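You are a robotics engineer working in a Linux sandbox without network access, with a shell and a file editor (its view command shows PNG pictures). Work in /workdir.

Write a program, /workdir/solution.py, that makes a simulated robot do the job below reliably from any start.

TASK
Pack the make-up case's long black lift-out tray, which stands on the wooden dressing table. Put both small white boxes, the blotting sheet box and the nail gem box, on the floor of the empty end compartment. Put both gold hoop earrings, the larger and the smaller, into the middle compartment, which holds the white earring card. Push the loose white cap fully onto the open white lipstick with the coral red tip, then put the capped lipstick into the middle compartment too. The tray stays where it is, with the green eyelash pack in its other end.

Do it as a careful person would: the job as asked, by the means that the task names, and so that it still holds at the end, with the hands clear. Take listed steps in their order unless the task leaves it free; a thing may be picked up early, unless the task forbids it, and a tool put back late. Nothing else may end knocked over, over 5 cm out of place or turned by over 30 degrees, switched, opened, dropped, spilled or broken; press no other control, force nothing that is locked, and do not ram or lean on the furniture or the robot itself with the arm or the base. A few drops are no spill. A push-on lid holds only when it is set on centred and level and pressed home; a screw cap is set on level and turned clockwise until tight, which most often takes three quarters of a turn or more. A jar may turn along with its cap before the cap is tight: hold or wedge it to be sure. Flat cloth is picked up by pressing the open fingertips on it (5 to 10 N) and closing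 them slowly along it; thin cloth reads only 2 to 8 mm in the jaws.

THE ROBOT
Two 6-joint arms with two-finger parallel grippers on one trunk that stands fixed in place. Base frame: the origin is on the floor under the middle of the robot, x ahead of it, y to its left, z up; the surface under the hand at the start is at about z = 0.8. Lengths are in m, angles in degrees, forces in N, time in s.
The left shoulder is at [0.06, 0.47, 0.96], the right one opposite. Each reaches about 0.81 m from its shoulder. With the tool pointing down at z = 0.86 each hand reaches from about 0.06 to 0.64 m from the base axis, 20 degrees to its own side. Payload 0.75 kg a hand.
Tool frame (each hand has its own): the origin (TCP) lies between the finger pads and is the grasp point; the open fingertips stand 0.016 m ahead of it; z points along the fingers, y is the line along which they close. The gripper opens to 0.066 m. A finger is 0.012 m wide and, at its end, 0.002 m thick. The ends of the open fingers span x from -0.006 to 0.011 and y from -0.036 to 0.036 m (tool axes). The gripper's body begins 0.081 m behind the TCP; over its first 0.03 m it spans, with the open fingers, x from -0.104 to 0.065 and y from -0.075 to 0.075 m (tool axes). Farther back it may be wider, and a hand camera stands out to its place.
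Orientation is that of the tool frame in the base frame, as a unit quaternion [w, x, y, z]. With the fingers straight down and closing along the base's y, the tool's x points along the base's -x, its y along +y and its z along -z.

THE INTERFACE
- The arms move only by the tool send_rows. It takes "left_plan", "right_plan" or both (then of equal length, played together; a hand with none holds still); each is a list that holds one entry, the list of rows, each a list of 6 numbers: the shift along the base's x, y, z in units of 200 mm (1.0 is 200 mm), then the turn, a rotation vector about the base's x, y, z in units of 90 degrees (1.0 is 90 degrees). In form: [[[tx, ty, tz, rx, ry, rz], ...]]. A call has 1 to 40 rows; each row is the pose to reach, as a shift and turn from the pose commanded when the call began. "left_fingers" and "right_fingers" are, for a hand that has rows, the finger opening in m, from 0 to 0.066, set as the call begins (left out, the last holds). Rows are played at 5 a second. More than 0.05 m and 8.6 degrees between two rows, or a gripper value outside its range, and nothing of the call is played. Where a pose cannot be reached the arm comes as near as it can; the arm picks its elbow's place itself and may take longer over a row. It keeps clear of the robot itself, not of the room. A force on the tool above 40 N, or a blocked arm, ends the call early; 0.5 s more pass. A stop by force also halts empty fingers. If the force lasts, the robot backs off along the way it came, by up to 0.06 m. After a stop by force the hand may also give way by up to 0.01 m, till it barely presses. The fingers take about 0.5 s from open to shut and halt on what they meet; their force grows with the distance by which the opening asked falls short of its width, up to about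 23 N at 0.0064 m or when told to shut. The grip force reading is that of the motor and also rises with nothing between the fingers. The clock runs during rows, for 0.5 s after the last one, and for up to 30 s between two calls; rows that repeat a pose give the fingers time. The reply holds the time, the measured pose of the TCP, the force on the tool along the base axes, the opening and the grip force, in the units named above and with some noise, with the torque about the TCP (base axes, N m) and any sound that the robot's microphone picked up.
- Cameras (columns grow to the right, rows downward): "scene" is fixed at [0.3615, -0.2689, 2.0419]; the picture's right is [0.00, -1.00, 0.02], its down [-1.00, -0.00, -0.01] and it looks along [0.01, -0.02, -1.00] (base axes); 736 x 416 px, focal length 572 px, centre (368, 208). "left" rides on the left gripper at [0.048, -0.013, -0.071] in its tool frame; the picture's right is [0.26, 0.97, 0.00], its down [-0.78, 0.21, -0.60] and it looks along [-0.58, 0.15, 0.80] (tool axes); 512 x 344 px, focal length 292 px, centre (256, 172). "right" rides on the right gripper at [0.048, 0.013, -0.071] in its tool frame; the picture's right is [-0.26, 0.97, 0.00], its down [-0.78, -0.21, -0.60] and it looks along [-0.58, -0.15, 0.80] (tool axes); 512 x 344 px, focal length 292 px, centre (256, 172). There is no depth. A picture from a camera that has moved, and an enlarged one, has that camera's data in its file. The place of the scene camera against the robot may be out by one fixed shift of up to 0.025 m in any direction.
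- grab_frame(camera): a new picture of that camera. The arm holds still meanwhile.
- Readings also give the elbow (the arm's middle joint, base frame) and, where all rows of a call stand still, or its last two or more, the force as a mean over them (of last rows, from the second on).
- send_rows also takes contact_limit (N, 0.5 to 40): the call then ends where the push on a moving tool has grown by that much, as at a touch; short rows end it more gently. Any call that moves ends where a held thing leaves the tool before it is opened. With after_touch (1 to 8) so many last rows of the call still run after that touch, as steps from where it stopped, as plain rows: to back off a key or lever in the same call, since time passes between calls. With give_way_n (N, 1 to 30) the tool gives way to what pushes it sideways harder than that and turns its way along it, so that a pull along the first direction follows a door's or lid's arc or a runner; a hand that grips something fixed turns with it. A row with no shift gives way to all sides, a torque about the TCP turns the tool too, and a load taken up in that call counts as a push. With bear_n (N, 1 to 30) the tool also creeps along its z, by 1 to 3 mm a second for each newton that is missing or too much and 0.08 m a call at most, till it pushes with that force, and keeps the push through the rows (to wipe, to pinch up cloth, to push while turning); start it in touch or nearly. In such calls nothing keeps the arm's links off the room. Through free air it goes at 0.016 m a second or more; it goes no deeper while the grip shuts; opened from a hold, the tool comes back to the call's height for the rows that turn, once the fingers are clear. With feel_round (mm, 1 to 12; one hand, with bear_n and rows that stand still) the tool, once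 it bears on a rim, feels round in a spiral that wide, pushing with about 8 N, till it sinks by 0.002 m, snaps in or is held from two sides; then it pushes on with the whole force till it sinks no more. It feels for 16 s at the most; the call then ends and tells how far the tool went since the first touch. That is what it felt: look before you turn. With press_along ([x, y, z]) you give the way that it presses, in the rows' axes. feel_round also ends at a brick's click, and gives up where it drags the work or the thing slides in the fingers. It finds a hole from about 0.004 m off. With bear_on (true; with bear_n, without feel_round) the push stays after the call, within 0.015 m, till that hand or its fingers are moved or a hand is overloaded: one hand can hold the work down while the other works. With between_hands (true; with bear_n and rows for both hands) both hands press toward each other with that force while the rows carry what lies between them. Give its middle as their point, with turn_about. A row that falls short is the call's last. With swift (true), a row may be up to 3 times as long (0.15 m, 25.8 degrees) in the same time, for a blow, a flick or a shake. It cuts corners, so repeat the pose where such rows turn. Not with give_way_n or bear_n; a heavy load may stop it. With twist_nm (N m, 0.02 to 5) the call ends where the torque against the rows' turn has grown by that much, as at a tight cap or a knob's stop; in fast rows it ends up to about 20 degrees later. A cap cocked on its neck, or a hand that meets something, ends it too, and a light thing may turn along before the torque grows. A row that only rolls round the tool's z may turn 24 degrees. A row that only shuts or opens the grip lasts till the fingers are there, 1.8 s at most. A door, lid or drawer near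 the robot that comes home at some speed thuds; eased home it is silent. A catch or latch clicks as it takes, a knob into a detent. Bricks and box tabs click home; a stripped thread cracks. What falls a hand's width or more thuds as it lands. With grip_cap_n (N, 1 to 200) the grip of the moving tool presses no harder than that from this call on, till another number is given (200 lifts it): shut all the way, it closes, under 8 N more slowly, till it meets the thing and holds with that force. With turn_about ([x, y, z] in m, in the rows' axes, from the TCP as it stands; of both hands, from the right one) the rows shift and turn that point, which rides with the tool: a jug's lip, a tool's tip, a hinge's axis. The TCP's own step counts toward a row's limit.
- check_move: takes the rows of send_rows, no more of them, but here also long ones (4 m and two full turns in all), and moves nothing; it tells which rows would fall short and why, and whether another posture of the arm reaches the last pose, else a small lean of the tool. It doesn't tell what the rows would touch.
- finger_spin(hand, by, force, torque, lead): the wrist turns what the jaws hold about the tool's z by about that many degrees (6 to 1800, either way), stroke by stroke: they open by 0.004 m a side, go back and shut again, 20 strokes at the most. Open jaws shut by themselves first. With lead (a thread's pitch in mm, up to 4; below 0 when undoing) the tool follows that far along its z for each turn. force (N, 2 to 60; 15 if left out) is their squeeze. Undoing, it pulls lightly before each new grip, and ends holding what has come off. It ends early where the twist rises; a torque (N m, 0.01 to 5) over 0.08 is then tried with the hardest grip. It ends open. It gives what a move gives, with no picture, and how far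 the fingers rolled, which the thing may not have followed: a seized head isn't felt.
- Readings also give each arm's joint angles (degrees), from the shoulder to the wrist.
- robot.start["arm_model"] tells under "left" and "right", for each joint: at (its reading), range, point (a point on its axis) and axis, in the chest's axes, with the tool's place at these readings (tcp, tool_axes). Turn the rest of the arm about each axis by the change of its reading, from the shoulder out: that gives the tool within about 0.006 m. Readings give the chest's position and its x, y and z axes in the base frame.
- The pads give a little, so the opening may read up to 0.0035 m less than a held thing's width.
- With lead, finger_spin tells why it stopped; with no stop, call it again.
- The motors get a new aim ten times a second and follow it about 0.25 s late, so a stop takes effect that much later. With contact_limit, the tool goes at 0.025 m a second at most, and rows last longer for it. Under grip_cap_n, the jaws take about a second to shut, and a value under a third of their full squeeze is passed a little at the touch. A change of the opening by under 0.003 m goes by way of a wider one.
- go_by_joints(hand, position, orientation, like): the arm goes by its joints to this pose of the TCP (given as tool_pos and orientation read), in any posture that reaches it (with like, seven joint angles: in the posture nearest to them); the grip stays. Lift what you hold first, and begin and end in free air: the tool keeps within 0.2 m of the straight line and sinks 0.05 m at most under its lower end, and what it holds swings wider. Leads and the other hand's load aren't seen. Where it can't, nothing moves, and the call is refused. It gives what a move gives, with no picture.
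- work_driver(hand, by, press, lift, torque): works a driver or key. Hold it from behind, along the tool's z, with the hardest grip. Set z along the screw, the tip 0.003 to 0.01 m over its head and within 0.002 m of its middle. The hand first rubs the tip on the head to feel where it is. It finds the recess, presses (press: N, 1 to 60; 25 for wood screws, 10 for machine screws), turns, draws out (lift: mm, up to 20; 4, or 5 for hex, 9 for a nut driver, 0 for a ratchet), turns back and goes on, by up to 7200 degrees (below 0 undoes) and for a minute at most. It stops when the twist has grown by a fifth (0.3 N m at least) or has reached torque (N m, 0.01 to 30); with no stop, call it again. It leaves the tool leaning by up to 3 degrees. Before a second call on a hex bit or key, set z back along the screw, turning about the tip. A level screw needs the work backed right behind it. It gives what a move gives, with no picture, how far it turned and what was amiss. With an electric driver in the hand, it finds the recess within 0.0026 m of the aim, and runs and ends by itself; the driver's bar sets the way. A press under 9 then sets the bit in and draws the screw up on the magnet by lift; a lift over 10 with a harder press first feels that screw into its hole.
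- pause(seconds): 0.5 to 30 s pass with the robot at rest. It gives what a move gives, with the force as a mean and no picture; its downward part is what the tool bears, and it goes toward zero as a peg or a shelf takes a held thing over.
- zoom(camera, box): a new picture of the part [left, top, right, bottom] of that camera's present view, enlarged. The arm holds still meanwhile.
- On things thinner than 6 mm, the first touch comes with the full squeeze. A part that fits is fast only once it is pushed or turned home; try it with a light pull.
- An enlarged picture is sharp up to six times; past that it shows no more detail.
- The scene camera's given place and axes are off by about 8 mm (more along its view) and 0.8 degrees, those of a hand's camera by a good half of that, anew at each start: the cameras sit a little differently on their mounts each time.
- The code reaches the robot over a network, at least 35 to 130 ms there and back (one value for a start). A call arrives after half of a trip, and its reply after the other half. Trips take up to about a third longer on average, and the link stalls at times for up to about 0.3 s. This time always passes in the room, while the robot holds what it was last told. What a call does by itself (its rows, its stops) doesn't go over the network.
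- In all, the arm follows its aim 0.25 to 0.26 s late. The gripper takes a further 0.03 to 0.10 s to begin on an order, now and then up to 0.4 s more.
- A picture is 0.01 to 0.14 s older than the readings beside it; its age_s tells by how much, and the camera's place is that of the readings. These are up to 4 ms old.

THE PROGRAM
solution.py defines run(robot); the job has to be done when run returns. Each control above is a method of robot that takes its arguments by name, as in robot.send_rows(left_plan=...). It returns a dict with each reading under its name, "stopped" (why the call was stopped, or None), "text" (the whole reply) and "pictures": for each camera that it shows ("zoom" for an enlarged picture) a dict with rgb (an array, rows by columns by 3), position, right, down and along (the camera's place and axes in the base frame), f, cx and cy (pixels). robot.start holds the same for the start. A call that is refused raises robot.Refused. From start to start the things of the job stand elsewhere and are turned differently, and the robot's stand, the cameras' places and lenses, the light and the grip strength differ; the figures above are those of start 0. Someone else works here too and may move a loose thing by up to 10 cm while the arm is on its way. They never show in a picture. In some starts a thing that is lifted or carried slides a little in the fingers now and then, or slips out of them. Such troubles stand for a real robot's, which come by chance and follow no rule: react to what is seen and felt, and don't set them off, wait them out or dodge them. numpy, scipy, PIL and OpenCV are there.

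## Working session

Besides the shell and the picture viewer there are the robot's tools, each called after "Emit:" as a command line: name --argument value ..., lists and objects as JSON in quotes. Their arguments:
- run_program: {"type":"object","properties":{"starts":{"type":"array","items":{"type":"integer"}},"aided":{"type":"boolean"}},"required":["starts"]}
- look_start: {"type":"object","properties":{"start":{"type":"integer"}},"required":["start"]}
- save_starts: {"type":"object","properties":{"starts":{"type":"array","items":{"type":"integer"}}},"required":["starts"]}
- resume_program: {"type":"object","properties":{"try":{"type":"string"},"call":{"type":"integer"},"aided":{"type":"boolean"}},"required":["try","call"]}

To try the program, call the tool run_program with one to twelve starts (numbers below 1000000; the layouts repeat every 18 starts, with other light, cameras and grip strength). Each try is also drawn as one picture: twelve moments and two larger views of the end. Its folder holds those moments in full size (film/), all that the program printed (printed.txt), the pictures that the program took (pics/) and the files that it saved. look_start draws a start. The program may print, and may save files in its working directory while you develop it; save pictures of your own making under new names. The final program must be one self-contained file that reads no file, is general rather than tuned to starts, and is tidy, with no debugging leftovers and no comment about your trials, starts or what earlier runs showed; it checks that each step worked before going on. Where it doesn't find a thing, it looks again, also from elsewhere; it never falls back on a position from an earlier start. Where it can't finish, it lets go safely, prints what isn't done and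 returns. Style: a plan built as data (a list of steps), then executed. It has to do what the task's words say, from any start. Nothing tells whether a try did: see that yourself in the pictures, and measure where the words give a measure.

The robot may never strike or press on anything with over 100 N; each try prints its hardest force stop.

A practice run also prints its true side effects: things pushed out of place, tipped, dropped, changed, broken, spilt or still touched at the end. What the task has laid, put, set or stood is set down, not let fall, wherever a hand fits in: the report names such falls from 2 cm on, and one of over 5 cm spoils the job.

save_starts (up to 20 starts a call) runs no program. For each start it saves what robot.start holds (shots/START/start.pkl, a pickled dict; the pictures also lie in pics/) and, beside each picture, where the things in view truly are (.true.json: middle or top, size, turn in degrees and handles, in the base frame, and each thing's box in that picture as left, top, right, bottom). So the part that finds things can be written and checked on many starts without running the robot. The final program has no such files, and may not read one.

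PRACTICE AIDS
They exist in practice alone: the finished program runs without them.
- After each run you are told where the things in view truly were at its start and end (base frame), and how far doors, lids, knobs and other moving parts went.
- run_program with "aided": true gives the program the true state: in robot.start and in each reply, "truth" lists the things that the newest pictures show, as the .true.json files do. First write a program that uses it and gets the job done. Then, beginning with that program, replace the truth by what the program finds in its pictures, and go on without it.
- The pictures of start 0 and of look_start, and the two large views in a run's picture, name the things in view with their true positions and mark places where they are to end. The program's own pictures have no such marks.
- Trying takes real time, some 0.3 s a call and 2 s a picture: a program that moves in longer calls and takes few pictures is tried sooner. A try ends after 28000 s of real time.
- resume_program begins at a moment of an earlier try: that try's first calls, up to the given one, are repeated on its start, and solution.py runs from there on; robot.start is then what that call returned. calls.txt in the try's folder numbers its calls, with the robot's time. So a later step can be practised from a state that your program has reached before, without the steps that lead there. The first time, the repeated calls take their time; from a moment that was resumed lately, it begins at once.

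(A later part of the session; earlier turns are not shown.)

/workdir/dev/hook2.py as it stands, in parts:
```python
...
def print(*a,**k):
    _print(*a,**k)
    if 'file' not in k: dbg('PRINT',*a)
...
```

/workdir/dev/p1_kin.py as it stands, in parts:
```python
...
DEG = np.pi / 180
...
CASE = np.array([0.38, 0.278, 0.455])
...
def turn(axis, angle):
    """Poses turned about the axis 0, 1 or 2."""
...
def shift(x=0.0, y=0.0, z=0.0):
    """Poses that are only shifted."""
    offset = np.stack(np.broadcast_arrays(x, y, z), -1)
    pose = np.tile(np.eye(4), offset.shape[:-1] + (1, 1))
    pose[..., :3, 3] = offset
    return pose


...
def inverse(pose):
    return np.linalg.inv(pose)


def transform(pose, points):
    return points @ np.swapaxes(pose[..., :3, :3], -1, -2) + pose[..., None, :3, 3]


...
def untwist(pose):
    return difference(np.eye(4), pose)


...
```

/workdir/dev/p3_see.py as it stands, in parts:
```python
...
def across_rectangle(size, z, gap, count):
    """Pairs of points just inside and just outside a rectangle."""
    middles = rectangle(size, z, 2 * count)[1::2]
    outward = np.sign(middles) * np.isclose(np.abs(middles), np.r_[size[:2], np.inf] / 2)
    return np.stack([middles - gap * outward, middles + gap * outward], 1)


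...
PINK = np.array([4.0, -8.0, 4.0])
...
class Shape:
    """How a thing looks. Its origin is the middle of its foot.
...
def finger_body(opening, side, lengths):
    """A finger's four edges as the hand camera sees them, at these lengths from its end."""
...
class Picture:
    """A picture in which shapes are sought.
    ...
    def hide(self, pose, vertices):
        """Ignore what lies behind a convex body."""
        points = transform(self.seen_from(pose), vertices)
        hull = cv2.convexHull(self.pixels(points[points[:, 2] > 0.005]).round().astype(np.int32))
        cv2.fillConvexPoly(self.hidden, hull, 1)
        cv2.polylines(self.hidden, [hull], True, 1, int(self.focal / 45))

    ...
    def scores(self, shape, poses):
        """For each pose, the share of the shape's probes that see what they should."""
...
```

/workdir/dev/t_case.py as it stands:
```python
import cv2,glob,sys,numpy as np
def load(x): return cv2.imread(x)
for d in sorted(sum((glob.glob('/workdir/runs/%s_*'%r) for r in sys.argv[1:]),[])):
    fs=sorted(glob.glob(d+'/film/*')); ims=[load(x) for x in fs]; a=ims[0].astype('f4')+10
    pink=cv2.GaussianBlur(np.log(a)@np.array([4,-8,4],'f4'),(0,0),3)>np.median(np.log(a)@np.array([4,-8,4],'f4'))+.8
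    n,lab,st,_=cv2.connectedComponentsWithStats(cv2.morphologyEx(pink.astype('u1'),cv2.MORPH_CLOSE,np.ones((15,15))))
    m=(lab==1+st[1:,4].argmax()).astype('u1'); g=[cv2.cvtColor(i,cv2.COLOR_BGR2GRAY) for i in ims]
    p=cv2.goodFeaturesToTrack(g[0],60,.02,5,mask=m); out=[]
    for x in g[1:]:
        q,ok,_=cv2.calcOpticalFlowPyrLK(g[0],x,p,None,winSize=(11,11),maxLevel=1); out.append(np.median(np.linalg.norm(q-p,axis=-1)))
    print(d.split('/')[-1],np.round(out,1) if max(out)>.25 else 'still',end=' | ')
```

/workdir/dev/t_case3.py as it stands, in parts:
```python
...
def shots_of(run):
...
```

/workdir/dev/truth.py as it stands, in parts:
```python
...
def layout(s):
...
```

```bash
cd /workdir/dev; cat p2_arm.py; cat off.py; cat build.sh
```

```text
# ----------------------------------------------------------------------------- estimation

class Filter:
    """A Kalman filter whose state has named parts: arms, the scene camera and things.

    A measurement is a pose that was fitted with the prediction and its doubt as the prior.
    `predict` gives that prediction from the parts with the given names.
    """

    def __init__(self):
        self.parts, self.state, self.covariance = {}, np.zeros(0), np.zeros((0, 0))

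    def __getitem__(self, name):
        return self.state[self.parts[name]]

    def restart(self, name, deviations):
        if name not in self.parts:
            self.parts[name] = len(self.state) + np.arange(len(deviations))
            self.state = np.pad(self.state, (0, len(deviations)))
            self.covariance = np.pad(self.covariance, (0, len(deviations)))
        part = self.parts[name]
        self.state[part] = self.covariance[part] = self.covariance[:, part] = 0
        self.loosen(name, deviations)

    def loosen(self, name, deviations):
        self.covariance[self.parts[name], self.parts[name]] += np.square(deviations)

    def slope(self, predict, names):
        """How the predicted pose moves, in its own axes, with each number of the state."""
        back, slope = inverse(predict()), np.zeros((6, len(self.state)))
        for index in np.concatenate([self.parts[name] for name in names]):
            self.state[index] += 1e-5
            slope[:, index] = untwist(back @ predict()) / 1e-5
            self.state[index] -= 1e-5
        return slope

    def doubt(self, predict, names, noise):
        slope = self.slope(predict, names)
        return slope @ self.covariance @ slope.T + noise

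    def update(self, predict, names, noise, pose, covariance):
        before = self.state
        for _ in range(3):
            slope = self.slope(predict, names)
            gain = self.covariance @ slope.T @ inverse(slope @ self.covariance @ slope.T + noise)
            surprise = untwist(inverse(predict()) @ pose) + slope @ (self.state - before)
            self.state = before + gain @ surprise
        keep = np.eye(len(before)) - gain @ slope
        self.covariance = keep @ self.covariance @ keep.T + gain @ (noise + covariance) @ gain.T


# ----------------------------------------------------------------------------- moving

class Arm:
    """One arm. Poses are true ones; postures are the joint angles as they are read.

    Its errors are an offset and a sag for each joint, a height, and its camera's shift and turn.
    Friction lets each joint trail its aim by up to its play; its slack is the share of that
    by which it trails now. The aims allow for it, and the play is learnt as joints turn back.
    """

    ERRORS = np.r_[np.full(6, 1.8 * DEG), np.full(6, 0.5 * DEG), 0.002,
                   np.full(3, 0.005), np.full(3, 0.5 * DEG)]
    PLAY = np.array([0.18, 0.1, 0.42, 0.25, 0.25, 0.18]) * DEG
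    PLAY_BY_LOAD = np.array([0, 1.1, 0, 0, 0, 0]) * DEG
    SAG_BY_LOAD = np.array([0, 1.4, 0, 0, 0, 0]) * DEG
    STILL = np.array([0.02, 0.04, 0.04, 0.06, 0.06, 0.15]) * DEG
    STIFFNESS = np.array([43, 265, 280, 10, 37, 10])    # N m / rad
    ROW_UNITS = np.array([0.2, 0.2, 0.2, 90 * DEG, 90 * DEG, 90 * DEG])
    ROW_SHIFT, ROW_TURN = 0.047, 8.2 * DEG
    STAGE = 0.012
    TOUCH = 0.002    # how far the aim may lie below a hand that is held up

    def __init__(self, robot, side, estimate):
        self.robot, self.side, self.estimate = robot, side, estimate
        estimate.restart(side, self.ERRORS)
        self.chain = Chain(robot.start["arm_model"][side], np.array(robot.start["chest position"]))
        self.friction, self.slack, self.sounds = np.ones(6), np.zeros(6), ""
        self.read(robot.start)
        self.first_picture = robot.start["pictures"][side]
        self.given_mount = inverse(self.chain.pose(self.q)) @ camera_pose(self.first_picture)
        self.calibrated = False
        self.held, self.hold = None, None

    def read(self, reply):
        tool, quaternion = shift(*reply[self.side + "_tool_pos"]), reply[self.side + "_orientation"]
        tool[:3, :3] = Rotation.from_quat(np.roll(quaternion, -1)).as_matrix()
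        self.q = self.chain.joints(tool @ shift(*TIP))
        self.opening = reply[self.side + "_opening"]
        self.sounds += reply.get("heard") or ""
        self.reply = reply

    def pose(self, q=None):
        q = self.q if q is None else q
        errors = self.estimate[self.side]
        bent = q + errors[:6] + errors[6:12] * self.chain.load(q)
        return shift(z=errors[12]) @ self.chain.pose(bent)

    def posture(self, pose):
        errors = self.estimate[self.side]
        q = self.chain.joints(shift(z=-errors[12]) @ pose) - errors[:6]
        return q - errors[6:12] * self.chain.load(q)

    def mount(self):
        """The camera's pose in the hand."""
        return self.given_mount @ twist(self.estimate[self.side][13:])

    def send(self, rows, **options):
        options[self.side + "_plan"] = [(np.array(rows) / self.ROW_UNITS).tolist()]
        try:
            self.read(self.robot.send_rows(**options))
        except self.robot.Refused as refusal:
            raise Trouble(f"a move was refused ({refusal})") from refusal

    def set_fingers(self, opening, squeeze=FULL_SQUEEZE):
        before = self.q
        self.send(np.zeros((1, 6)), grip_cap_n=squeeze, **{self.side + "_fingers": float(opening)})
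        self.slack = np.clip(self.slack - (self.q - before) / self.play(before), -1, 1)

    def play(self, q):
        return self.friction * (self.PLAY + self.PLAY_BY_LOAD * np.abs(self.chain.load(q)))

    def aim(self, q, slack):
        return q + slack * self.play(q) - self.SAG_BY_LOAD * self.chain.load(q)

    def stations(self, postures):
        """The postures without their slightest changes, each with the slack that it leaves."""
        stations = [(self.q, self.slack)]
        for posture in postures:
            q, slack = stations[-1]
            moving = np.abs(posture - q) > self.STILL
            stations.append((np.where(moving, posture, q),
                             np.where(moving, np.sign(posture - q), slack)))
        return stations

    def paced(self, motions, pace):
        """Rows along the motions that begin and end gently."""
        motions = np.r_[np.zeros((1, 6)), motions]
        steps = np.diff(motions, axis=0)
        lengths = np.maximum(norm(steps[:, :3]) / self.ROW_SHIFT,
                             norm(steps[:, 3:]) / self.ROW_TURN)
        way = np.r_[0, np.cumsum(lengths + 1e-9)]
        shares = np.r_[0.5, np.ones(max(0, int(np.ceil(way[-1] / pace - 1.25)))), 0.5, 0.25]
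        marks = np.cumsum(shares) / shares.sum() * way[-1]
        return np.stack([np.interp(marks, way, column) for column in motions.T], -1)

    def learn_play(self, before, q, slack):
        pushed, short = q != before, (q - self.q) / self.play(q)
        if np.abs(q - before).max() < 5 * DEG:
            turned_back = pushed & (self.slack * slack < 0)
            growth = 1 + 0.15 * turned_back * short * slack
            self.friction = np.clip(self.friction * growth, 0.7, 1.7)
            stuck = pushed & ((self.q - before) * slack < 0.3 * np.abs(q - before))
            slack = np.where(pushed, np.where(stuck, 0.85, 1) * slack,
                             np.clip(slack + short, -1, 1))
        self.slack = slack

    def follow(self, postures, pace=1.0):
        """Move through the postures."""
        while len(postures):
            before, stations = self.q, self.stations(postures)
            tools = self.chain.pose(np.array([self.aim(*s) for s in stations])) @ shift(*-TIP)
            motions = difference(tools[0], tools[1:])
            count = max(1, np.logical_and.accumulate(norm(motions[:, 3:]) < 150 * DEG).sum())
            while len(rows := self.paced(motions[:count], pace)) > 40:
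                count, pace = (count * 3 // 4, pace) if count > 1 else (1, pace * 1.3)
            self.send(rows)
            if self.reply["stopped"]:
                self.slack = np.zeros(6)
                raise Trouble(self.reply["stopped"])
            self.learn_play(before, *stations[count])
            postures = postures[count:]

    def line(self, start, end, spacing=0.02):
        """Postures that lead the fingertips straight from one posture to another."""
        ends = place_of(self.chain.pose(np.array([start, end])))
        count = 1 + int(max(norm(ends[1] - ends[0]) / spacing, np.abs(end - start).max() / 0.15))
        poses = self.chain.pose(np.linspace(start, end, count + 1)[1:])
        poses[:, :3, 3] = np.linspace(*ends, count + 1)[1:]
        return self.chain.joints(poses)

    def slide(self, pose, pace=0.5):
        """Go straight to a pose nearby."""
        postures = self.line(self.q, self.posture(pose), 0.005)
        if np.abs(np.diff(np.r_[[self.q], postures], axis=0)).max() > 0.5:
            raise Trouble("the wrist would have to swing round")
        self.follow(postures, pace)

    def rise(self, height):
        self.slide(shift(z=height) @ self.pose())

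    def lower(self, pose):
        """Go down in short stages till there or held up. Gives the height that is left."""
        left = self.pose()[2, 3] - pose[2, 3]
        for height in np.linspace(left, 0, 2 + int(abs(left) / self.STAGE))[1:]:
            self.slide(shift(z=height) @ pose, 0.3)
            left = self.pose()[2, 3] - pose[2, 3]
            if left - height > self.STAGE / 2:
                break
        if (leaning := left - height - self.TOUCH) > 0.001:
            self.send(np.outer([0.5, 1], [0, 0, leaning, 0, 0, 0]))
        return left

    def press(self, force):
        """Push straight down with about this force in N, and ease off again."""
        nudged = self.chain.pose(self.q + 1e-4 * np.eye(6))
        rises = (nudged - self.chain.pose(self.q))[:, 2, 3] / 1e-4
        forces = np.interp(np.arange(15), [0, 5, 10, 14], [0, force, force, 0])
        tools = self.chain.pose(self.q - np.outer(forces, rises / self.STIFFNESS)) @ shift(*-TIP)
        self.send(difference(tools[0], tools[1:]))

    def settle(self, pose, within=0.001, height_within=0.002, rounds=5):
        """Correct the hand's miss of a pose till it is small, with as few joints as will do."""
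        for _ in range(rounds):
            miss = difference(self.pose(), pose)
            if abs(miss[2]) > height_within or norm(miss[:2]) > 0.003 or norm(miss[3:]) > 1.2 * DEG:
                self.slide(pose)
            elif norm(miss[:2]) > within:
                wrist = np.eye(6)[3:5]
                slopes = place_of(self.chain.pose(self.q + 1e-4 * wrist) - self.chain.pose(self.q))
                turns = np.linalg.lstsq(slopes[:, :2].T / 1e-4, miss[:2], rcond=0.2)[0]
                self.follow([self.q + 0.9 * turns @ wrist])
            else:
                return

    def retreats(self, q):
        """Postures with the hand drawn up, back and aside from a posture."""
        pose, waist = self.chain.pose(q), shift(*self.chain.shoulder)
        reach = place_of(pose)[:2] - self.chain.shoulder[:2]
        back = -np.r_[np.outer([0, 0.07, 0.15, 0.25], reach / norm(reach)), [[0.05, 0], [0.1, 0]]]
        rise = max(0.01, TABLE + 0.11 - self.pose(q)[2, 3])
        swings = waist @ turn(2, np.array([0, -14, 14]) * DEG) @ inverse(waist)
        postures = self.chain.joints(products(swings, shift(*back.T, rise), pose))
        return [q] + list(postures[self.chain.allows(postures)])

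    def route(self, goal, blocks, cargo):
        """The best of many ways to a posture that keeps clear of the blocks.

        A load is kept over the table: if possible, no nearer to its edge than at either end.
        """
        def cost(way):
            ahead = self.chain.pose(way)[:, 0, 3]
            overhang = ahead[[0, -1]].min() - ahead.min() if self.held else 0
            return norm(np.diff(way, axis=0)).sum() + 30 * overhang

        @functools.cache
        def leg(start, end):
            postures = self.line(np.array(start), np.array(end))
            smooth = np.abs(np.diff(np.r_[[start], postures], axis=0)).max() < 0.4
            free = room(self.chain, postures, self.opening, blocks, cargo).min()
            return postures, free if smooth else -np.inf

        ends = np.array([self.q, goal])
        wanted = min(1, room(self.chain, ends, self.opening, blocks, cargo).min())
        ways = [np.array([self.q, first, last, goal])
                for first in self.retreats(self.q) for last in self.retreats(goal)]
        best, most = None, min(0, wanted - 0.15)
        for way in sorted(ways, key=cost):
            legs = [leg(tuple(a), tuple(b)) for a, b in zip(way, way[1:]) if (a != b).any()]
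            free = min(free for _, free in legs)
            if free > most:
                best, most = np.concatenate([postures for postures, _ in legs]), free
            if most > wanted - 0.05:
                break
        if best is None:
            raise Trouble("there is no free way for the arm")
        return best

    def travel(self, pose, blocks):
        cargo = transform(self.hold, self.held.shape.vertices) if self.held else None
        self.follow(self.route(self.posture(pose), blocks, cargo))


def camera_pose(data):
    """The pose that is given with a picture."""
    pose = shift(*data["position"])
    axes = np.stack([data["right"], data["down"], data["along"]], 1)
    pose[:3, :3] = Rotation.from_matrix(axes).as_matrix()
    return pose


def shot(robot, camera, box=None):
    """The data of a new picture, or of the enlarged part of one."""
    if box is None:
        return robot.grab_frame(camera=camera)["pictures"][camera]
    return robot.zoom(camera=camera, box=[int(round(edge)) for edge in box])["pictures"]["zoom"]
"""offline helpers: load parts, replay logged pictures"""
from scipy.optimize import least_squares
import sys,pickle,time,glob; sys.path.insert(0,'/workdir/dev')
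exec(''.join(open(f'/workdir/dev/{p}.py').read() for p in('p1_kin','p2_arm','p3_see','p4_world')))
np.set_printoptions(precision=2,suppress=True,linewidth=190)
def tname(t): return t['name'] if t['name']!='hoop earring' else 'hoop%d'%round(t['size'][0]*1000)
def tpose(t,z=TABLE): return shift(t['centre'][0],t['centre'][1],z)@turn(2,t['yaw']*DEG)
def loadrun(run):
    L=pickle.load(open(f'/workdir/runs/{run}/log.pkl','rb')); T={}; P=[]; tag=''; last=L[0][2]
    for n,k,r,*_ in L:
        for t in r.get('truth',[]): T.setdefault(tname(t),t)
        if n=='tag': tag=k
        if 'left_opening' in r: last=r
        if n in('grab_frame','zoom'): P.append((tag,k['camera'],n=='zoom',list(r['pictures'].values())[0],last))
    class R: start=L[0][2]
    return R,T,P
def draw(pic,shape,pose,im=None,col=(0,255,0)):
    if im is None:
        im=pic.rgb.clip(0,255).astype('u1')[...,::-1].copy(); im[pic.hidden>0,0]=120
    pts=pic.outline(shape,pose)[0] if shape.solids else shape.probes.mean(1)
    for u in pic.pixels(transform(pic.seen_from(pose),pts)):
        if abs(u).max()<5000: cv2.circle(im,(int(u[0]*16),int(u[1]*16)),8,col,-1,cv2.LINE_AA,4)
    return im
def sheet(ims,n,name='/tmp/m1.png',size=(512,344)):
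    ims=[cv2.resize(i,size,interpolation=cv2.INTER_AREA) for i in ims]; ims+=[ims[0]*0]*(-len(ims)%n)
    cv2.imwrite(name,np.vstack([np.hstack(ims[i:i+n]) for i in range(0,len(ims),n)]))
def handpic(arm,data,opening=None):
    q=arm.chain.joints(camera_pose(data)@inverse(arm.given_mount))
    p=Picture(arm.side,data,lambda: arm.pose(q)@arm.mount()); p.q=q
    if opening is not None:
        for sd in(1,-1): p.hide(arm.pose(q),finger_body(opening,sd,[0,.06]))
    return p
def scenepic(est,data):
    g=camera_pose(data); return Picture('scene',data,lambda: g@twist(est['scene']))
def fitfingers(a,D):
    pic=Picture(a.side,dict(D[0],rgb=np.max([d['rgb'] for d in D],0)),a.mount); N=np.diag(np.r_[[.0001]*3,[.1*DEG]*3]**2); pr=lambda: inverse(a.mount())
    for i in range(3):
        s=pic.track(fingers_shape(OPEN),np.eye(4),np.linalg.cholesky(a.estimate.doubt(pr,[a.side],N)))
        if s.matched>.6: a.estimate.update(pr,[a.side],N,pic.seen_from(s.pose),s.covariance); return
    print('no fingers')
SH={'blotting sheet box':BOX_SHAPE,'nail gem box':BOX_SHAPE,'hoop60':HOOP_SHAPE,'hoop62':HOOP_SHAPE,'lipstick cap':CAP_SHAPE,'lipstick':LIPSTICK_SHAPE}
def calib(run,h,n=8,verbose=True):
    R,T,P=loadrun(run); est=Filter(); a=Arm(R,h,est); D=[p[3] for p in P if p[1]==h and p[0] in('cal','') and not p[2]][:n]
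    if len(D)<6: return None
    tray=Thing('tray',TRAY_SHAPE,est); card=Thing('card',CARD_SHAPE,est); tray.assume(tpose(T['lift-out tray']),.02); card.assume(tpose(T['earring card'],TABLE+.003),.02)
    fitfingers(a,D); out=''
    for d in D:
        pic=handpic(a,d,OPEN); b=inverse(tray.pose())@a.pose(pic.q); ok=tray.observe(pic); pic.blocks=tray_walls(tray.pose()); ok2=card.observe(pic)
        out+=' %.2f/%.2f:%.1f'%(tray.sighting.quality,card.sighting.quality,norm(difference(b,inverse(tray.pose())@a.pose(pic.q))[:3])*1e3)
    if verbose: print(run,h,out)
    return a,tray,card,T,P
def logpics(run):
    L=pickle.load(open(f'/workdir/runs/{run}/log.pkl','rb')); P={}
    for i,(n,k,r) in enumerate(L):
        if n in('grab_frame','zoom'):
            d=dict(list(r['pictures'].values())[0]); d['rgb']=cv2.imdecode(d['rgb'],1)[...,::-1].copy(); d['camera']=k['camera']; d['meta']=k.get('meta'); d['truth']=r.get('truth'); P[i]=d
    return P
def metapic(d,hide_held=False):
    m=d['meta']; p=Picture(d['camera'],d,lambda: m['cam'],.002)
    for sd in(1,-1): p.hide(m['hand'],finger_body(m['opening'],sd,[0,.06]))
    p.blocks=tray_walls(m['things']['tray']@shift(z=-TRIM_HEIGHT/2)); return p
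#!/bin/bash
# build.sh [extra parts...]
cd /workdir/dev; cat p1_kin.py p2_arm.py p3_see.py p4_world.py $(ls p5_job.py 2>/dev/null) "$@" > ../solution.py; python -m py_compile ../solution.py && wc -l ../solution.py
```

```bash
cd /workdir/dev; ls ../runs | tail -22; ls ../runs/039_start134 ../runs/039_start134/film; tail -5 ../runs/039_start134/calls.txt | cut -c1-400; cat hook.py hook2.py; cat t_101c.py; python t_case.py 039 2>/dev/null
```

```text
036_start119
037_start119
038_start120
038_start121
038_start122
038_start123
038_start124
038_start125
038_start126
038_start127
038_start128
038_start129
039_start130
039_start131
039_start132
039_start133
039_start134
039_start135
039_start136
039_start137
039_start138
039_start139
../runs/039_start134:
calls.txt
film
film.png
pics
printed.txt
solution.py

../runs/039_start134/film:
00_0s.png
01_23s.png
02_59s.png
03_80s.png
04_104s.png
05_138s.png
06_176s.png
07_221s.png
08_275s.png
09_323s.png
10_402s.png
11_493s.png
309 488.4 s send_rows
310 488.5 s grab_frame
311 490.3 s send_rows
312 490.4 s grab_frame
313 493.1 s send_rows


import pickle, time, os
class Proxy:
    def __init__(s,robot):
        s.r=robot; s.start=robot.start; s.Refused=robot.Refused; s.log=[('start',{},robot.start)]; s.T={}; s.t=0; s.n=0; s.note(robot.start)
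    def note(s,r):
        s.t=r.get('time',s.t)
        for t in r.get('truth',[]): s.T[t['name'] if t['name']!='hoop earring' else 'hoop%d'%round(t['size'][0]*1000)]=t
    def __getattr__(s,n):
        def f(**k):
            r=getattr(s.r,n)(**k); s.n+=1; s.note(r)
            if 'pictures' in r and r['pictures']:
                s.log.append((n,k,dict(r,pictures={c:dict(d,rgb=cv2.imencode('.jpg',d['rgb'][...,::-1],[1,97])[1]) for c,d in r['pictures'].items()})))
            else: s.log.append((n,k,r))
            if r['stopped']: dbg('STOP',r['stopped'])
            for l in r.get('text','').split('\n'):
                if 'sound' in l.lower() or 'heard' in l.lower() or 'click' in l.lower(): dbg('SOUND',l)
            return r
        return f
PX=None
def dbg(*a):
    with open('debug.txt','a') as f: print('[%d %.0f]'%(PX.n,PX.t),*a,file=f)
def mm(v): return (np.array(v)*1e3).round(1)
def overlay(pic,shape,pose,name):
    im=pic.rgb.clip(0,255).astype('u1')[...,::-1].copy(); im[pic.hidden>0,0]=120
    for u in pic.pixels(transform(pic.seen_from(pose),pic.outline(shape,pose)[0])):
        if abs(u).max()<5000: cv2.circle(im,(int(u[0]*16),int(u[1]*16)),8,(0,255,0),-1,cv2.LINE_AA,4)
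    cv2.putText(im,name,(3,14),0,.5,(0,255,255),1); cv2.imwrite('ov_%04d_%s.jpg'%(PX.n,name.split(' q')[0].replace(' ','_')),im)
_fit=Picture.fit
def fit(s,*a,**k):
    r=_fit(s,*a,**k); Picture.last=r; return r
Picture.fit=fit
_obs=Thing.observe
def observe(s,pic,least=0.55,guess=None):
    b=pic.seen_from(s.pose()); r=_obs(s,pic,least,guess); g=Picture.last
    dbg('  obs',pic.camera,s.name,'OK' if r else 'NO','%.2f/%.2f'%(g.matched,g.in_view),'moved',mm(place_of(inverse(b)@pic.seen_from(s.pose()))),'at',mm(s.place()))
    if s.name not in('tray','earring card') or not r: overlay(pic,s.shape,s.pose() if r else g.pose,'%s q%.2f'%(s.name,g.quality))
    return r
Thing.observe=observe
def traced(cls,*names):
    for n in names:
        def w(s,*a,_f=getattr(cls,n),_n=n,**k):
            dbg(_n,*[getattr(x,'name',getattr(x,'side',x if isinstance(x,str) else '')) for x in a])
            try: return _f(s,*a,**k)
            except Trouble as e: dbg('TROUBLE in',_n,e); raise
        setattr(cls,n,w)
traced(Workplace,'survey','find_tray','calibrate','search','search_tumbled')
def hooked(main):
    def run(robot):
        global PX
        PX=robot=Proxy(robot); np.set_printoptions(precision=2,suppress=True,linewidth=170); t0=time.process_time()
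        try: main(robot)
        finally: pickle.dump(robot.log,open('log.pkl','wb')); dbg('cpu',time.process_time()-t0)
    return run

TN={'first box':['blotting sheet box','nail gem box'],'second box':['blotting sheet box','nail gem box'],'first hoop':['hoop60','hoop62'],'second hoop':['hoop60','hoop62'],'cap':['lipstick cap'],'lipstick':['lipstick'],'tray':['lift-out tray'],'earring card':['earring card']}
def truth_of(name,place):
    c=[PX.T[n] for n in TN[name] if n in PX.T]
    return min(c,key=lambda t: norm(np.array(t['centre'][:2])-place[:2])) if c else None
def tdiff(name,pose,h=0):
    p=transform(pose,np.array([[0,0,h]]))[0]; t=truth_of(name,p)
    return '' if t is None else 'err %s tyaw %.0f yaw %.0f ttilt %s'%(mm(p-t['centre']),t.get('yaw',0),yaw_of(pose)/DEG,t.get('tilt'))
def observe(s,pic,least=0.55,guess=None):
    b=pic.seen_from(s.pose()); r=_obs(s,pic,least,guess); g=Picture.last
    dbg('  obs',pic.camera,s.name,'OK' if r else 'NO','%.2f/%.2f'%(g.matched,g.in_view),'moved',mm(place_of(inverse(b)@pic.seen_from(s.pose()))),'at',mm(s.place()),tdiff(s.name,s.pose(),s.shape.size[2]/2),'lean %.0f'%(lean_of(s.pose())/DEG))
    if s.name!='earring card' or not r: overlay(pic,s.shape,s.pose() if r else g.pose,'%s q%.2f'%(s.name,g.quality))
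    return r
Thing.observe=observe
def wrap(cls,name,after):
    f=getattr(cls,name)
    def w(s,*a,**k):
        r=f(s,*a,**k); after(s,r,*a,**k); return r
    setattr(cls,name,w)
def missed(tag):
    def f(arm,r,pose,*a,**k): d=difference(pose,arm.pose()); dbg('   ',tag,mm(d[:3]),(d[3:]/DEG).round(1),'z',mm(arm.pose()[2,3]),'F',arm.reply[arm.side+'_contact_force'])
    return f
wrap(Arm,'lower',missed('lower')); wrap(Arm,'settle',missed('settle'))
wrap(Arm,'set_fingers',lambda a,r,o,*q: dbg('    fingers',o,'->',a.opening,a.reply[a.side+'_finger_force'],'z',mm(a.pose()[2,3])))
wrap(Arm,'press',lambda a,r,f: dbg('    press',f,mm(place_of(a.pose())),'F',a.reply[a.side+'_contact_force']))
wrap(Hands,'choose',lambda s,r,t,*a: dbg('  choose',t.name,r and (r[0].side,'lean %.0f'%(np.sign(r[3][2,0])*lean_of(r[3])/DEG),r[0].chain.joints(t.pose()@r[2]@r[3])/DEG)))
wrap(Job,'lies_in',lambda s,r,t,c: t.known and dbg('  in',t.name,r,mm(place_of(s.in_tray(t))),'%.1f'%(yaw_of(s.in_tray(t))/DEG)))
wrap(Workplace,'hand_picture',lambda s,r,*a,**k: setattr(Picture,'latest',r))
wrap(Workplace,'sightings',lambda s,r,t,p,lo,hi,*a: hi[0]-lo[0]>.04 and dbg('  sightings',t.name,p.camera,[('%.2f/%.2f'%(g.matched,g.in_view),*mm(place_of(g.pose)).round().tolist()) for g in r[:3]]))
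def report_held(s,arm,r,tag):
    pic=Picture.latest; sh=arm.held.shape.held_at(arm.hold); h=inverse(arm.pose())@r.pose@arm.hold; d=untwist(h@inverse(arm.hold)); t=truth_of(arm.held.name,place_of(arm.pose()))
    dbg('  '+tag,arm.held.name,'%.2f/%.2f'%(r.matched,r.in_view),'slid',mm(d[:3]),(d[3:]/DEG).round(1),'open',arm.opening,'| nominal',tdiff(arm.held.name,arm.pose()@arm.hold,arm.held.shape.size[2]/2),'tilt',t and t['tilt'],'vs %.0f'%(lean_of(arm.pose()@arm.hold)/DEG))
    overlay(pic,sh,r.pose,'held q%.2f'%r.quality)
_sh=Hands.see_held
def see_held(s,arm):
    r=_sh(s,arm); report_held(s,arm,r,'held'); return r
Hands.see_held=see_held
_ch=Hands.check_hold
def check_hold(s,arm):
    t=truth_of(arm.held.name,place_of(arm.pose())); dbg('  hold',arm.held.name,arm.opening,tdiff(arm.held.name,arm.pose()@arm.hold,arm.held.shape.size[2]/2),'tilt',t and t['tilt'],'vs %.0f'%(lean_of(arm.pose()@arm.hold)/DEG))
    _ch(s,arm)
Hands.check_hold=check_hold
_slide=Arm.slide
def slide(s,pose,pace=.5):
    r=_slide(s,pose,pace); PX.log[-1][1]['miss']=difference(pose,s.pose()); return r
Arm.slide=slide
traced(Hands,'pick_up','put_in_tray','recover','let_go'); traced(Job,'measure')
_co=carry_out
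def carry_out(job,step):
    dbg('=== STEP',step.text); r=_co(job,step); dbg('=== done'); return r
_print=print
def print(*a,**k):
    _print(*a,**k)
    if 'file' not in k: dbg('PRINT',*a)
run=hooked(run)
_look=Workplace.hand_picture
def hand_picture(s,arm,data,q=None,**k):
    p=_look(s,arm,data,q,**k)
    if data is not arm.first_picture and q is None:
        PX.log[-1][1]['meta']=dict(cam=p.locate(),hand=arm.pose(),opening=arm.opening,hold=arm.hold,held=arm.held and arm.held.name,things={t.name:t.pose() for t in [s.tray,s.card,*s.things.values()] if t.known},case=s.case,truth=dict(PX.T))
    return p
Workplace.hand_picture=hand_picture

_sf=Workplace.study_fingers
def study_fingers(s,arm,shots):
    r=_sf(s,arm,shots); dbg('  fingers',arm.side,r,'%.2f'%Picture.last.quality,mm(s.estimate[arm.side][13:16])); return r
Workplace.study_fingers=study_fingers

def ring_truth(job,arm,tag):
    t=truth_of(arm.held.name,place_of(arm.pose())); tr=PX.T.get('lift-out tray')
    if not (t and tr): return
    T=shift(*tr['centre'][:2],TABLE)@turn(2,yaw_of(job.tray.pose()))
    dbg('   RING',tag,'in tray',mm(transform(inverse(T),np.array([t['centre']]))[0]),'tilt',t['tilt'],'tips',mm(place_of(inverse(job.tray.pose())@arm.pose())),'open',arm.opening,'inhand',mm(arm.pose()[:3,:3].T@(transform(job.tray.pose()@inverse(T),np.array([t['centre']]))[0]-place_of(arm.pose()@arm.hold@shift(z=.0013)))))
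JOB=[]
wrap(Workplace,'__init__',lambda s,r,*a: JOB.append(s))
wrap(Job,'way_to_rest',lambda s,r,arm,*a: dbg('  way',r and [mm(place_of(inverse(s.tray.pose())@h@arm.hold)) for h in r]))
_sf2=Arm.set_fingers
def sf2(a,*x):
    if a.held and 'hoop' in a.held.name: ring_truth(JOB[0],a,'before')
    _sf2(a,*x)
    if a.held and 'hoop' in a.held.name: ring_truth(JOB[0],a,'fingers %s'%(x,))
Arm.set_fingers=sf2
from t_101 import *
ims=[]
for n in '334_right 382_right 393_right 396_left 398_left 401_right 403_right 405_right 409_left 412_right 414_right 417_left 420_right 423_right 425_right'.split():
    p=pic(n); G=p.find(HOOP_SHAPE,[.3,-.15],[.5,.1],FLOOR); im=p.rgb.clip(0,255).astype('u1')[...,::-1].copy()
    for g in G:
        if g.quality>.55: draw(p,HOOP_SHAPE,g.pose,im)
    ims.append(cv2.putText(im,n,(3,16),0,.6,(0,255,255),2))
    print(n,[('%.2f/%.2f'%(g.matched,g.in_view),*(place_of(g.pose)*1e3).round().tolist()) for g in G])
sheet(ims,4,'/tmp/s.png',(448,301))
039_start130 [1.4 1.4 1.4 1.4 1.4 1.4 1.4 1.4 1.3 1.4 0. ] | 039_start131 [0.4 0.4 0.4 0.4 0.4 0.4 0.4 0.4 0.4 0.4 0. ] | 039_start132 [1.8 1.9 1.9 1.9 1.9 1.8 1.9 1.9 1.8 1.6 0.1] | 039_start133 [1.1 1.2 1.2 1.2 1.  1.1 1.1 1.1 1.1 1.2 0. ] | 039_start134 [0.7 0.8 0.8 0.8 0.7 0.8 0.8 0.8 0.8 0.8 2.4] | 039_start135 [1.8 1.8 1.8 1.8 1.8 1.8 1.8 1.8 1.8 1.8 0. ] | 039_start136 [2.3 2.  2.1 2.  2.  2.  2.  2.  2.3 2.3 0. ] | 039_start137 [0.8 0.8 0.8 0.8 0.8 0.8 0.8 0.8 0.8 0.8 0. ] | 039_start138 [0.9 1.  1.  1.  1.  1.  1.  0.9 0.9 0.9 0. ] | 039_start139 [0.6 0.6 0.6 0.6 0.6 0.6 0.6 0.6 0.6 0.6 0. ] | 
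```

```bash
cd /workdir/dev; cat truth.py; cat sim.py; python - <<'E'
from truth import *
for i in range(18):
    T=layout(i); c=T['case']; t=T['lift-out tray']
    print(i,c['centre'],c['yaw'],'tray',t['centre'],t['yaw'])
E
```

```text
import json,pickle,numpy as np
def layout(s):
    T={}
    for c in ('scene','left','right'):
        for x in json.load(open(f'/workdir/shots/{s}/pics/000_{c}.true.json'))['things']:
            n=x['name']
            if n=='hoop earring': n='hoop%d'%round(x['size'][0]*1000)
            T[n]=x
    if 'lipstick cap' not in T: 
        l=T['make-up case left latch']['centre']; T['lipstick cap']={'centre':[l[0]-.262,l[1]-.166,.823],'yaw':0}
    c=T['lipstick cap']['centre']; T['case']={'centre':[c[0]+.402,c[1]+.168,.965],'yaw':0}
    return T
def start(s): return pickle.load(open(f'/workdir/shots/{s}/start.pkl','rb'))
"""logic-level simulation: perfect kinematics, truth instead of vision"""
from off import *
import off
exec(open('/workdir/dev/p5_job.py').read())
from truth import *
from fake import Fake
NAMES=dict(zip(['first box','second box','first hoop','second hoop','cap','lipstick'],['blotting sheet box','nail gem box','hoop60','hoop62','lipstick cap','lipstick']))
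def simulate(s,seed=0,jitter=0.0,verbose=False):
    rng=np.random.default_rng(seed); T=layout(s); rob=Fake(s); log=[]
    Arm.PLAY=np.full(6,1e-6); Arm.PLAY_BY_LOAD=Arm.SAG_BY_LOAD=np.zeros(6); Arm.learn_play=lambda *a: None
    names=dict(NAMES)
    if seed%2: names['first box'],names['second box']=names['second box'],names['first box']
    if seed//2%2: names['first hoop'],names['second hoop']=names['second hoop'],names['first hoop']
    true={n:tpose(T[t]) for n,t in names.items()}; tray=tpose(T['lift-out tray']); true['tray']=tray; true['earring card']=tpose(T.get('earring card',T['lift-out tray']),FLOOR)
    case=tpose(T['case'])@shift(z=.2275)
    if jitter:
        n=list(names)[rng.integers(6)]
        for _ in range(100):
            a=rng.uniform(0,7); p=shift(jitter*np.cos(a),jitter*np.sin(a))@true[n]; r=.045 if 'box' in n else .03 if 'hoop' in n else .012
            if Block(tray,np.r_[TRAY_OUTER,.1]).distance(place_of(p))>r+.01 and Block(case,CASE).distance(place_of(p))>r+.01 and p[0,3]>T['lipstick cap']['centre'][0]-.06+r and all(norm(place_of(p)-place_of(true[m]))>r+.05 for m in names if m!=n): true[n]=p; log.append('moved %s to %s'%(n,place_of(p)[:2])); break
    class J(Job):
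        def find_tray(j):
            j.case=case; j.tray.assume(tray,.001)
            for a in j.arms: j.park(a)
        def place_case(j): pass
        def study_fingers(j,*a): return True
        def study_card(j,arm,shun): j.card.assume(true['earring card'],.001); j.go_and_see([arm],*j.top_views(MIDDLE,[.2])); return [(arm.first_picture,arm.q)]
        def spot(j,thing,pic,place,*a): return Sighting(true[thing.name],None,1,1)
        def leads(j,thing): yield place_of(true[thing.name])
        def holds(j,arm): return True
        def note_slide(j,arm): pass
        def note_loss(j,arm): t=arm.held; Job.note_loss(j,arm); true[t.name]=t.pose()
        def push_box_aside(j,b): Job.push_box_aside(j,b); true[b.name]=shift(*rng.normal(0,.0007,2))@b.pose()
        def pick_up(j,t,c):
            if c: log.append('%s%.0f'%(c[0].side[0],lean_of(c[3])/DEG))
            j.w=GRASPS[t.shape].width; return Job.pick_up(j,t,c)
    j=J(rob)
    for st in PLAN: st.action=getattr(J,st.action.__name__)
    def observe(t,pic,*a,**k): return not (t.shape is LIPSTICK_SHAPE and any('snap' in a.sounds for a in j.arms))
    Thing.observe=observe
    def setf(a,o,*q): a.opening_=max(o,getattr(j,'w',0)) if o==0 else o; a.opening=a.opening_; rob.r=dict(rob.r); rob.r[a.side+'_opening']=a.opening
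    Arm.set_fingers=setf
    def press(a,f): a.sounds='snap'
    Arm.press=press
    G=globals(); G['print']=lambda *a: log.append(' '.join(map(str,a))); G['Job_']=Job
    t0=time.time(); j.get_ready(); log.append('ready '+''.join(a.side[0] for a in j.ready_arms)); ok=not execute(j,PLAN)
    for a in j.arms: j.park(a)
    del G['print']; print(s,seed,'OK' if ok else 'FAIL','t=%.0f'%rob.t,'cpu %.0f'%(time.time()-t0),' | '.join(l[:120] for l in log),flush=True)
if __name__=='__main__':
    for s in eval(sys.argv[1]):
        for seed in eval(sys.argv[2]): simulate(s,seed,float(sys.argv[3]) if len(sys.argv)>3 else 0)
0 [0.722, -0.482, 0.965] 0 tray [0.334, -0.379, 0.826] 96.0
1 [0.672, -0.032, 0.965] 0 tray [0.335, 0.025, 0.826] -99.0
2 [0.672, -0.032, 0.965] 0 tray [0.31, 0.031, 0.826] -105.0
3 [0.722, 0.018000000000000016, 0.965] 0 tray [0.363, 0.098, 0.826] 74.0
4 [0.672, -0.13199999999999998, 0.965] 0 tray [0.362, -0.06, 0.826] -82.0
5 [0.672, -0.18199999999999997, 0.965] 0 tray [0.35, -0.1, 0.826] -90.0
6 [0.672, -0.13199999999999998, 0.965] 0 tray [0.326, -0.05, 0.826] 76.0
7 [0.722, 0.41800000000000004, 0.965] 0 tray [0.331, 0.512, 0.826] 91.0
8 [0.722, -0.18199999999999997, 0.965] 0 tray [0.4, -0.1, 0.826] -90.0
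9 [0.672, -0.08199999999999999, 0.965] 0 tray [0.318, -0.042, 0.826] 89.0
10 [0.672, -0.13199999999999998, 0.965] 0 tray [0.321, -0.075, 0.826] -109.0
11 [0.722, -0.08199999999999999, 0.965] 0 tray [0.385, -0.035, 0.826] -102.0
12 [0.722, -0.13199999999999998, 0.965] 0 tray [0.367, -0.088, 0.826] -94.0
13 [0.722, -0.18199999999999997, 0.965] 0 tray [0.347, -0.08, 0.826] -91.0
14 [0.722, -0.08199999999999999, 0.965] 0 tray [0.371, -0.044, 0.826] -90.0
15 [0.672, -0.13200000000000003, 0.965] 0 tray [0.319, 0.039, 0.826] -103.0
16 [0.672, -0.13199999999999998, 0.965] 0 tray [0.273, -0.067, 0.826] 91.0
17 [0.672, -0.18199999999999997, 0.965] 0 tray [0.356, -0.143, 0.826] -91.0
```

```bash
cd /workdir/dev; cp -r /workdir/dev /workdir/dev_bak8; python t_case3.py && ls -la /tmp/v.png; ls ../runs | grep -E '^0(28|30|32|34)_' | tr '\n' ' '
```

```text
-rw-r--r-- 1 agent agent 1900095 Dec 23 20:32 /tmp/v.png
028_start22 028_start34 028_start39 028_start42 028_start44 028_start45 028_start47 028_start48 028_start49 028_start50 030_start22 030_start29 030_start33 030_start34 030_start36 030_start39 030_start40 030_start43 030_start46 030_start50 032_start101 034_start101 034_start22 034_start26 034_start30 034_start32 034_start35 034_start39 034_start43 
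```

View /tmp/v.png

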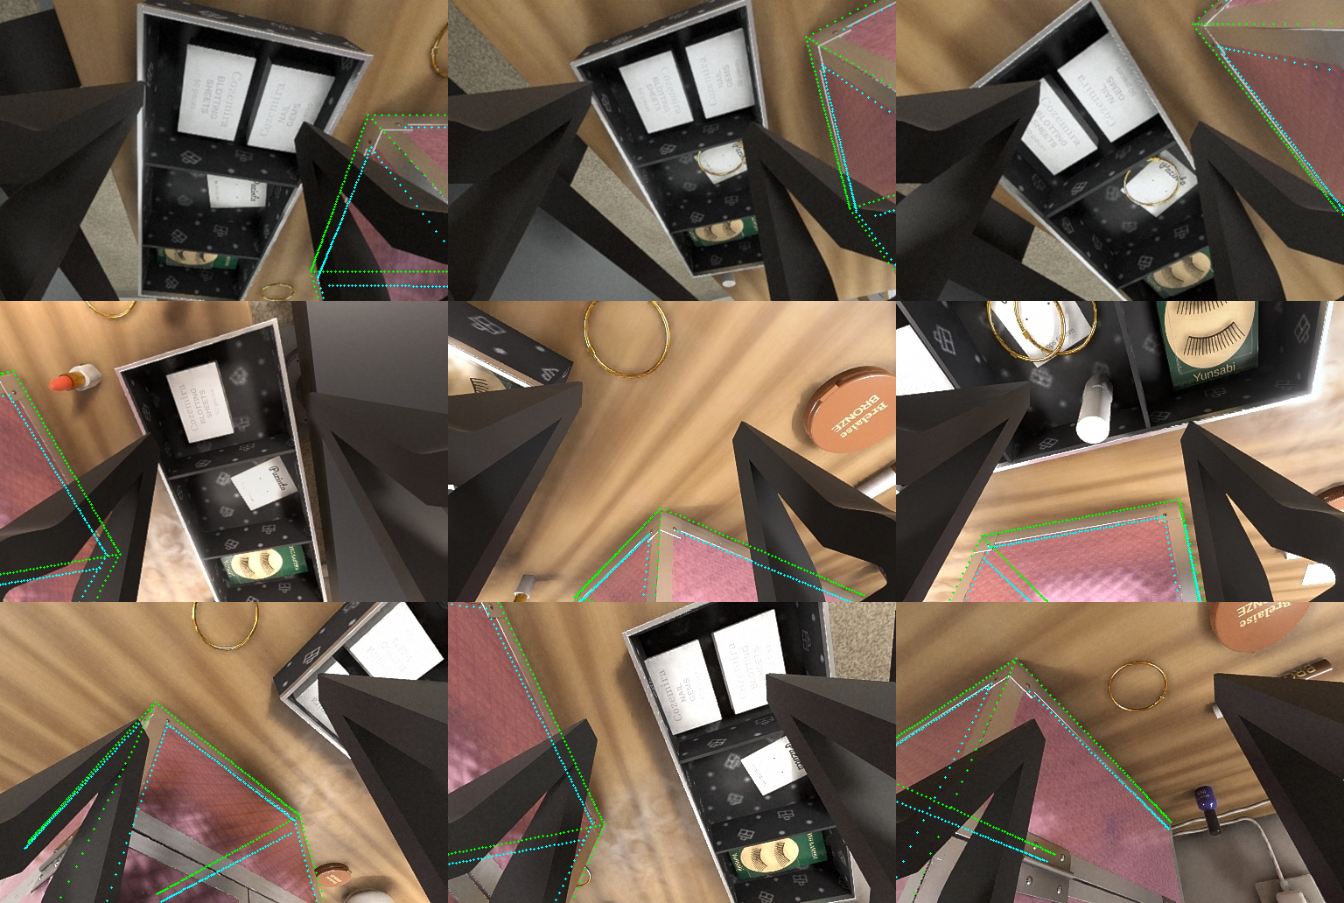

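```bash
cd /workdir/dev; cat > t_case4.py <<'E'
from t_case3 import *
def mk(fb,fv,gaps):
    P=[transform(turn(2,yaw*DEG)@turn(1,90*DEG), across_rectangle(np.array([CASE[2]-2*fb,w-2*fv]),d/2,g,12)) for yaw,d,w in((180,CASE[0],CASE[1]),(90,CASE[1],CASE[0]),(270,CASE[1],CASE[0])) for g in gaps]
    return Shape(PINK,np.concatenate(P),[],.005)
def refine(pics,shape,case):
    def moved(x,y,yaw): return case@shift(x,y)@turn(2,yaw)
    best=differential_evolution(lambda v:-sum(p.scores(shape,moved(*v)) for p in pics),[(-.05,.05),(-.05,.05),(-.12,.12)],vectorized=True,updating='deferred',popsize=40,maxiter=25,polish=False,seed=Picture.random)
    return moved(*best.x),-best.fun
if __name__=='__main__':
  shape=mk(float(sys.argv[1]),float(sys.argv[2]),eval(sys.argv[3])); rng=np.random.default_rng(1); E=[]
  for f in sorted(glob.glob('/workdir/runs/03[024]_*/log.pkl')):
    run=f.split('/')[-2]; S=shots_of(run)
    if len(S)<12: continue
    for k in range(2):
      pics=[]
      for i in rng.choice(len(S),8,replace=False):
        d,m,case=S[i]; d=dict(d,rgb=cv2.imdecode(d['rgb'],1)[...,::-1]); p=Picture('x',d,lambda m=m: m['cam'])
        for sd in(1,-1): p.hide(m['hand'],finger_body(m['opening'],sd,[0,.06]))
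        pics.append(p)
      true=S[len(S)//2][2]@shift(z=.2275); t0=time.time()
      c,sc=refine(pics,shape,S[0][1]['case']); e=untwist(inverse(true)@c); e0=untwist(inverse(true)@S[0][1]['case']); E.append([e[0]*1e3,e[1]*1e3,e[5]/DEG])
      print(run,'before',(e0[:2]*1e3).round(),(e0[5]/DEG).round(1),'after',(e[:2]*1e3).round(),(e[5]/DEG).round(1),'score %.3f t %.1f'%(sc,time.time()-t0))
  print(np.median(E,0),np.std(E,0))
E
python t_case4.py .022 .022 '(.004,.012)'
```

```text
030_start22 before [-9. 10.] 2.6 after [-3.  8.] 0.2 score 0.281 t 0.9
030_start22 before [-9. 10.] 2.6 after [-2.  2.] -0.1 score 0.339 t 0.8
030_start29 before [12. -2.] -0.5 after [-3. -5.] -1.9 score 0.487 t 0.9
030_start29 before [12. -2.] -0.5 after [-3. -5.] -1.8 score 0.315 t 0.9
030_start33 before [2. 3.] 1.0 after [-2.  5.] 0.4 score 0.305 t 0.6
030_start33 before [2. 3.] 1.0 after [-3.  6.] 1.0 score 0.401 t 0.6
030_start34 before [-13.  11.] 1.5 after [-5.  1.] -0.0 score 0.467 t 0.9
030_start34 before [-13.  11.] 1.5 after [-4.  0.] -0.2 score 0.384 t 0.7
030_start36 before [19. -7.] -0.2 after [-7.  2.] -1.5 score 0.130 t 0.6
030_start36 before [19. -7.] -0.2 after [-4. -6.] -1.1 score 0.289 t 0.7
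030_start39 before [17.  4.] -0.1 after [-5.  7.] 2.4 score 0.335 t 0.5
030_start39 before [17.  4.] -0.1 after [-5.  9.] 1.4 score 0.302 t 0.6
030_start40 before [-6. -1.] 0.2 after [-2.  3.] 0.3 score 0.325 t 0.5
030_start40 before [-6. -1.] 0.2 after [-1.  1.] 0.2 score 0.299 t 0.7
030_start43 before [-8. -4.] -2.5 after [-4.  4.] 1.0 score 0.391 t 0.6
030_start43 before [-8. -4.] -2.5 after [-6.  2.] -0.4 score 0.237 t 0.7
030_start46 before [3. 2.] 3.4 after [-1.  6.] 1.1 score 0.242 t 0.7
030_start46 before [3. 2.] 3.4 after [-2.  2.] -0.1 score 0.142 t 1.0
030_start50 before [13. -4.] -1.2 after [-5. -1.] -1.1 score 0.433 t 0.8
030_start50 before [13. -4.] -1.2 after [-6.  3.] -0.2 score 0.363 t 0.7
032_start101 before [27. -9.] 4.3 after [-1.  2.] -0.3 score 0.599 t 0.8
032_start101 before [27. -9.] 4.3 after [-1.  2.] -0.2 score 0.421 t 0.8
034_start101 before [ 31. -14.] 2.8 after [-3.  2.] 0.2 score 0.499 t 0.5
034_start101 before [ 31. -14.] 2.8 after [-3.  3.] 0.0 score 0.406 t 0.7
034_start22 before [-8. 10.] 2.7 after [-1.  4.] 0.1 score 0.742 t 0.8
034_start22 before [-8. 10.] 2.7 after [1. 2.] -0.3 score 0.437 t 1.0
034_start26 before [-10.  -3.] -0.7 after [-3. -2.] -0.7 score 0.352 t 0.9
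034_start26 before [-10.  -3.] -0.7 after [-3. -2.] -0.7 score 0.550 t 0.8
034_start30 before [0. 3.] 0.7 after [0. 7.] 0.4 score 0.317 t 1.0
034_start30 before [0. 3.] 0.7 after [-4.  5.] 1.1 score 0.179 t 0.9
034_start32 before [-5. -3.] -0.3 after [-3.  2.] 0.8 score 0.647 t 0.8
034_start32 before [-5. -3.] -0.3 after [-3. -1.] 0.3 score 0.390 t 0.9
034_start35 before [-6.  1.] 0.1 after [-1.  8.] 1.7 score 0.319 t 1.0
034_start35 before [-6.  1.] 0.1 after [-2.  4.] 1.3 score 0.465 t 0.8
034_start39 before [15.  2.] -0.4 after [-1.  7.] 0.4 score 0.494 t 1.0
034_start39 before [15.  2.] -0.4 after [-3.  7.] 0.7 score 0.483 t 0.8
034_start43 before [-7. -2.] -3.1 after [-3.  2.] -0.2 score 0.354 t 0.9
034_start43 before [-7. -2.] -3.1 after [-3.  4.] -0.1 score 0.233 t 1.0
[-2.95  2.39  0.07] [1.69 3.66 0.91]
```

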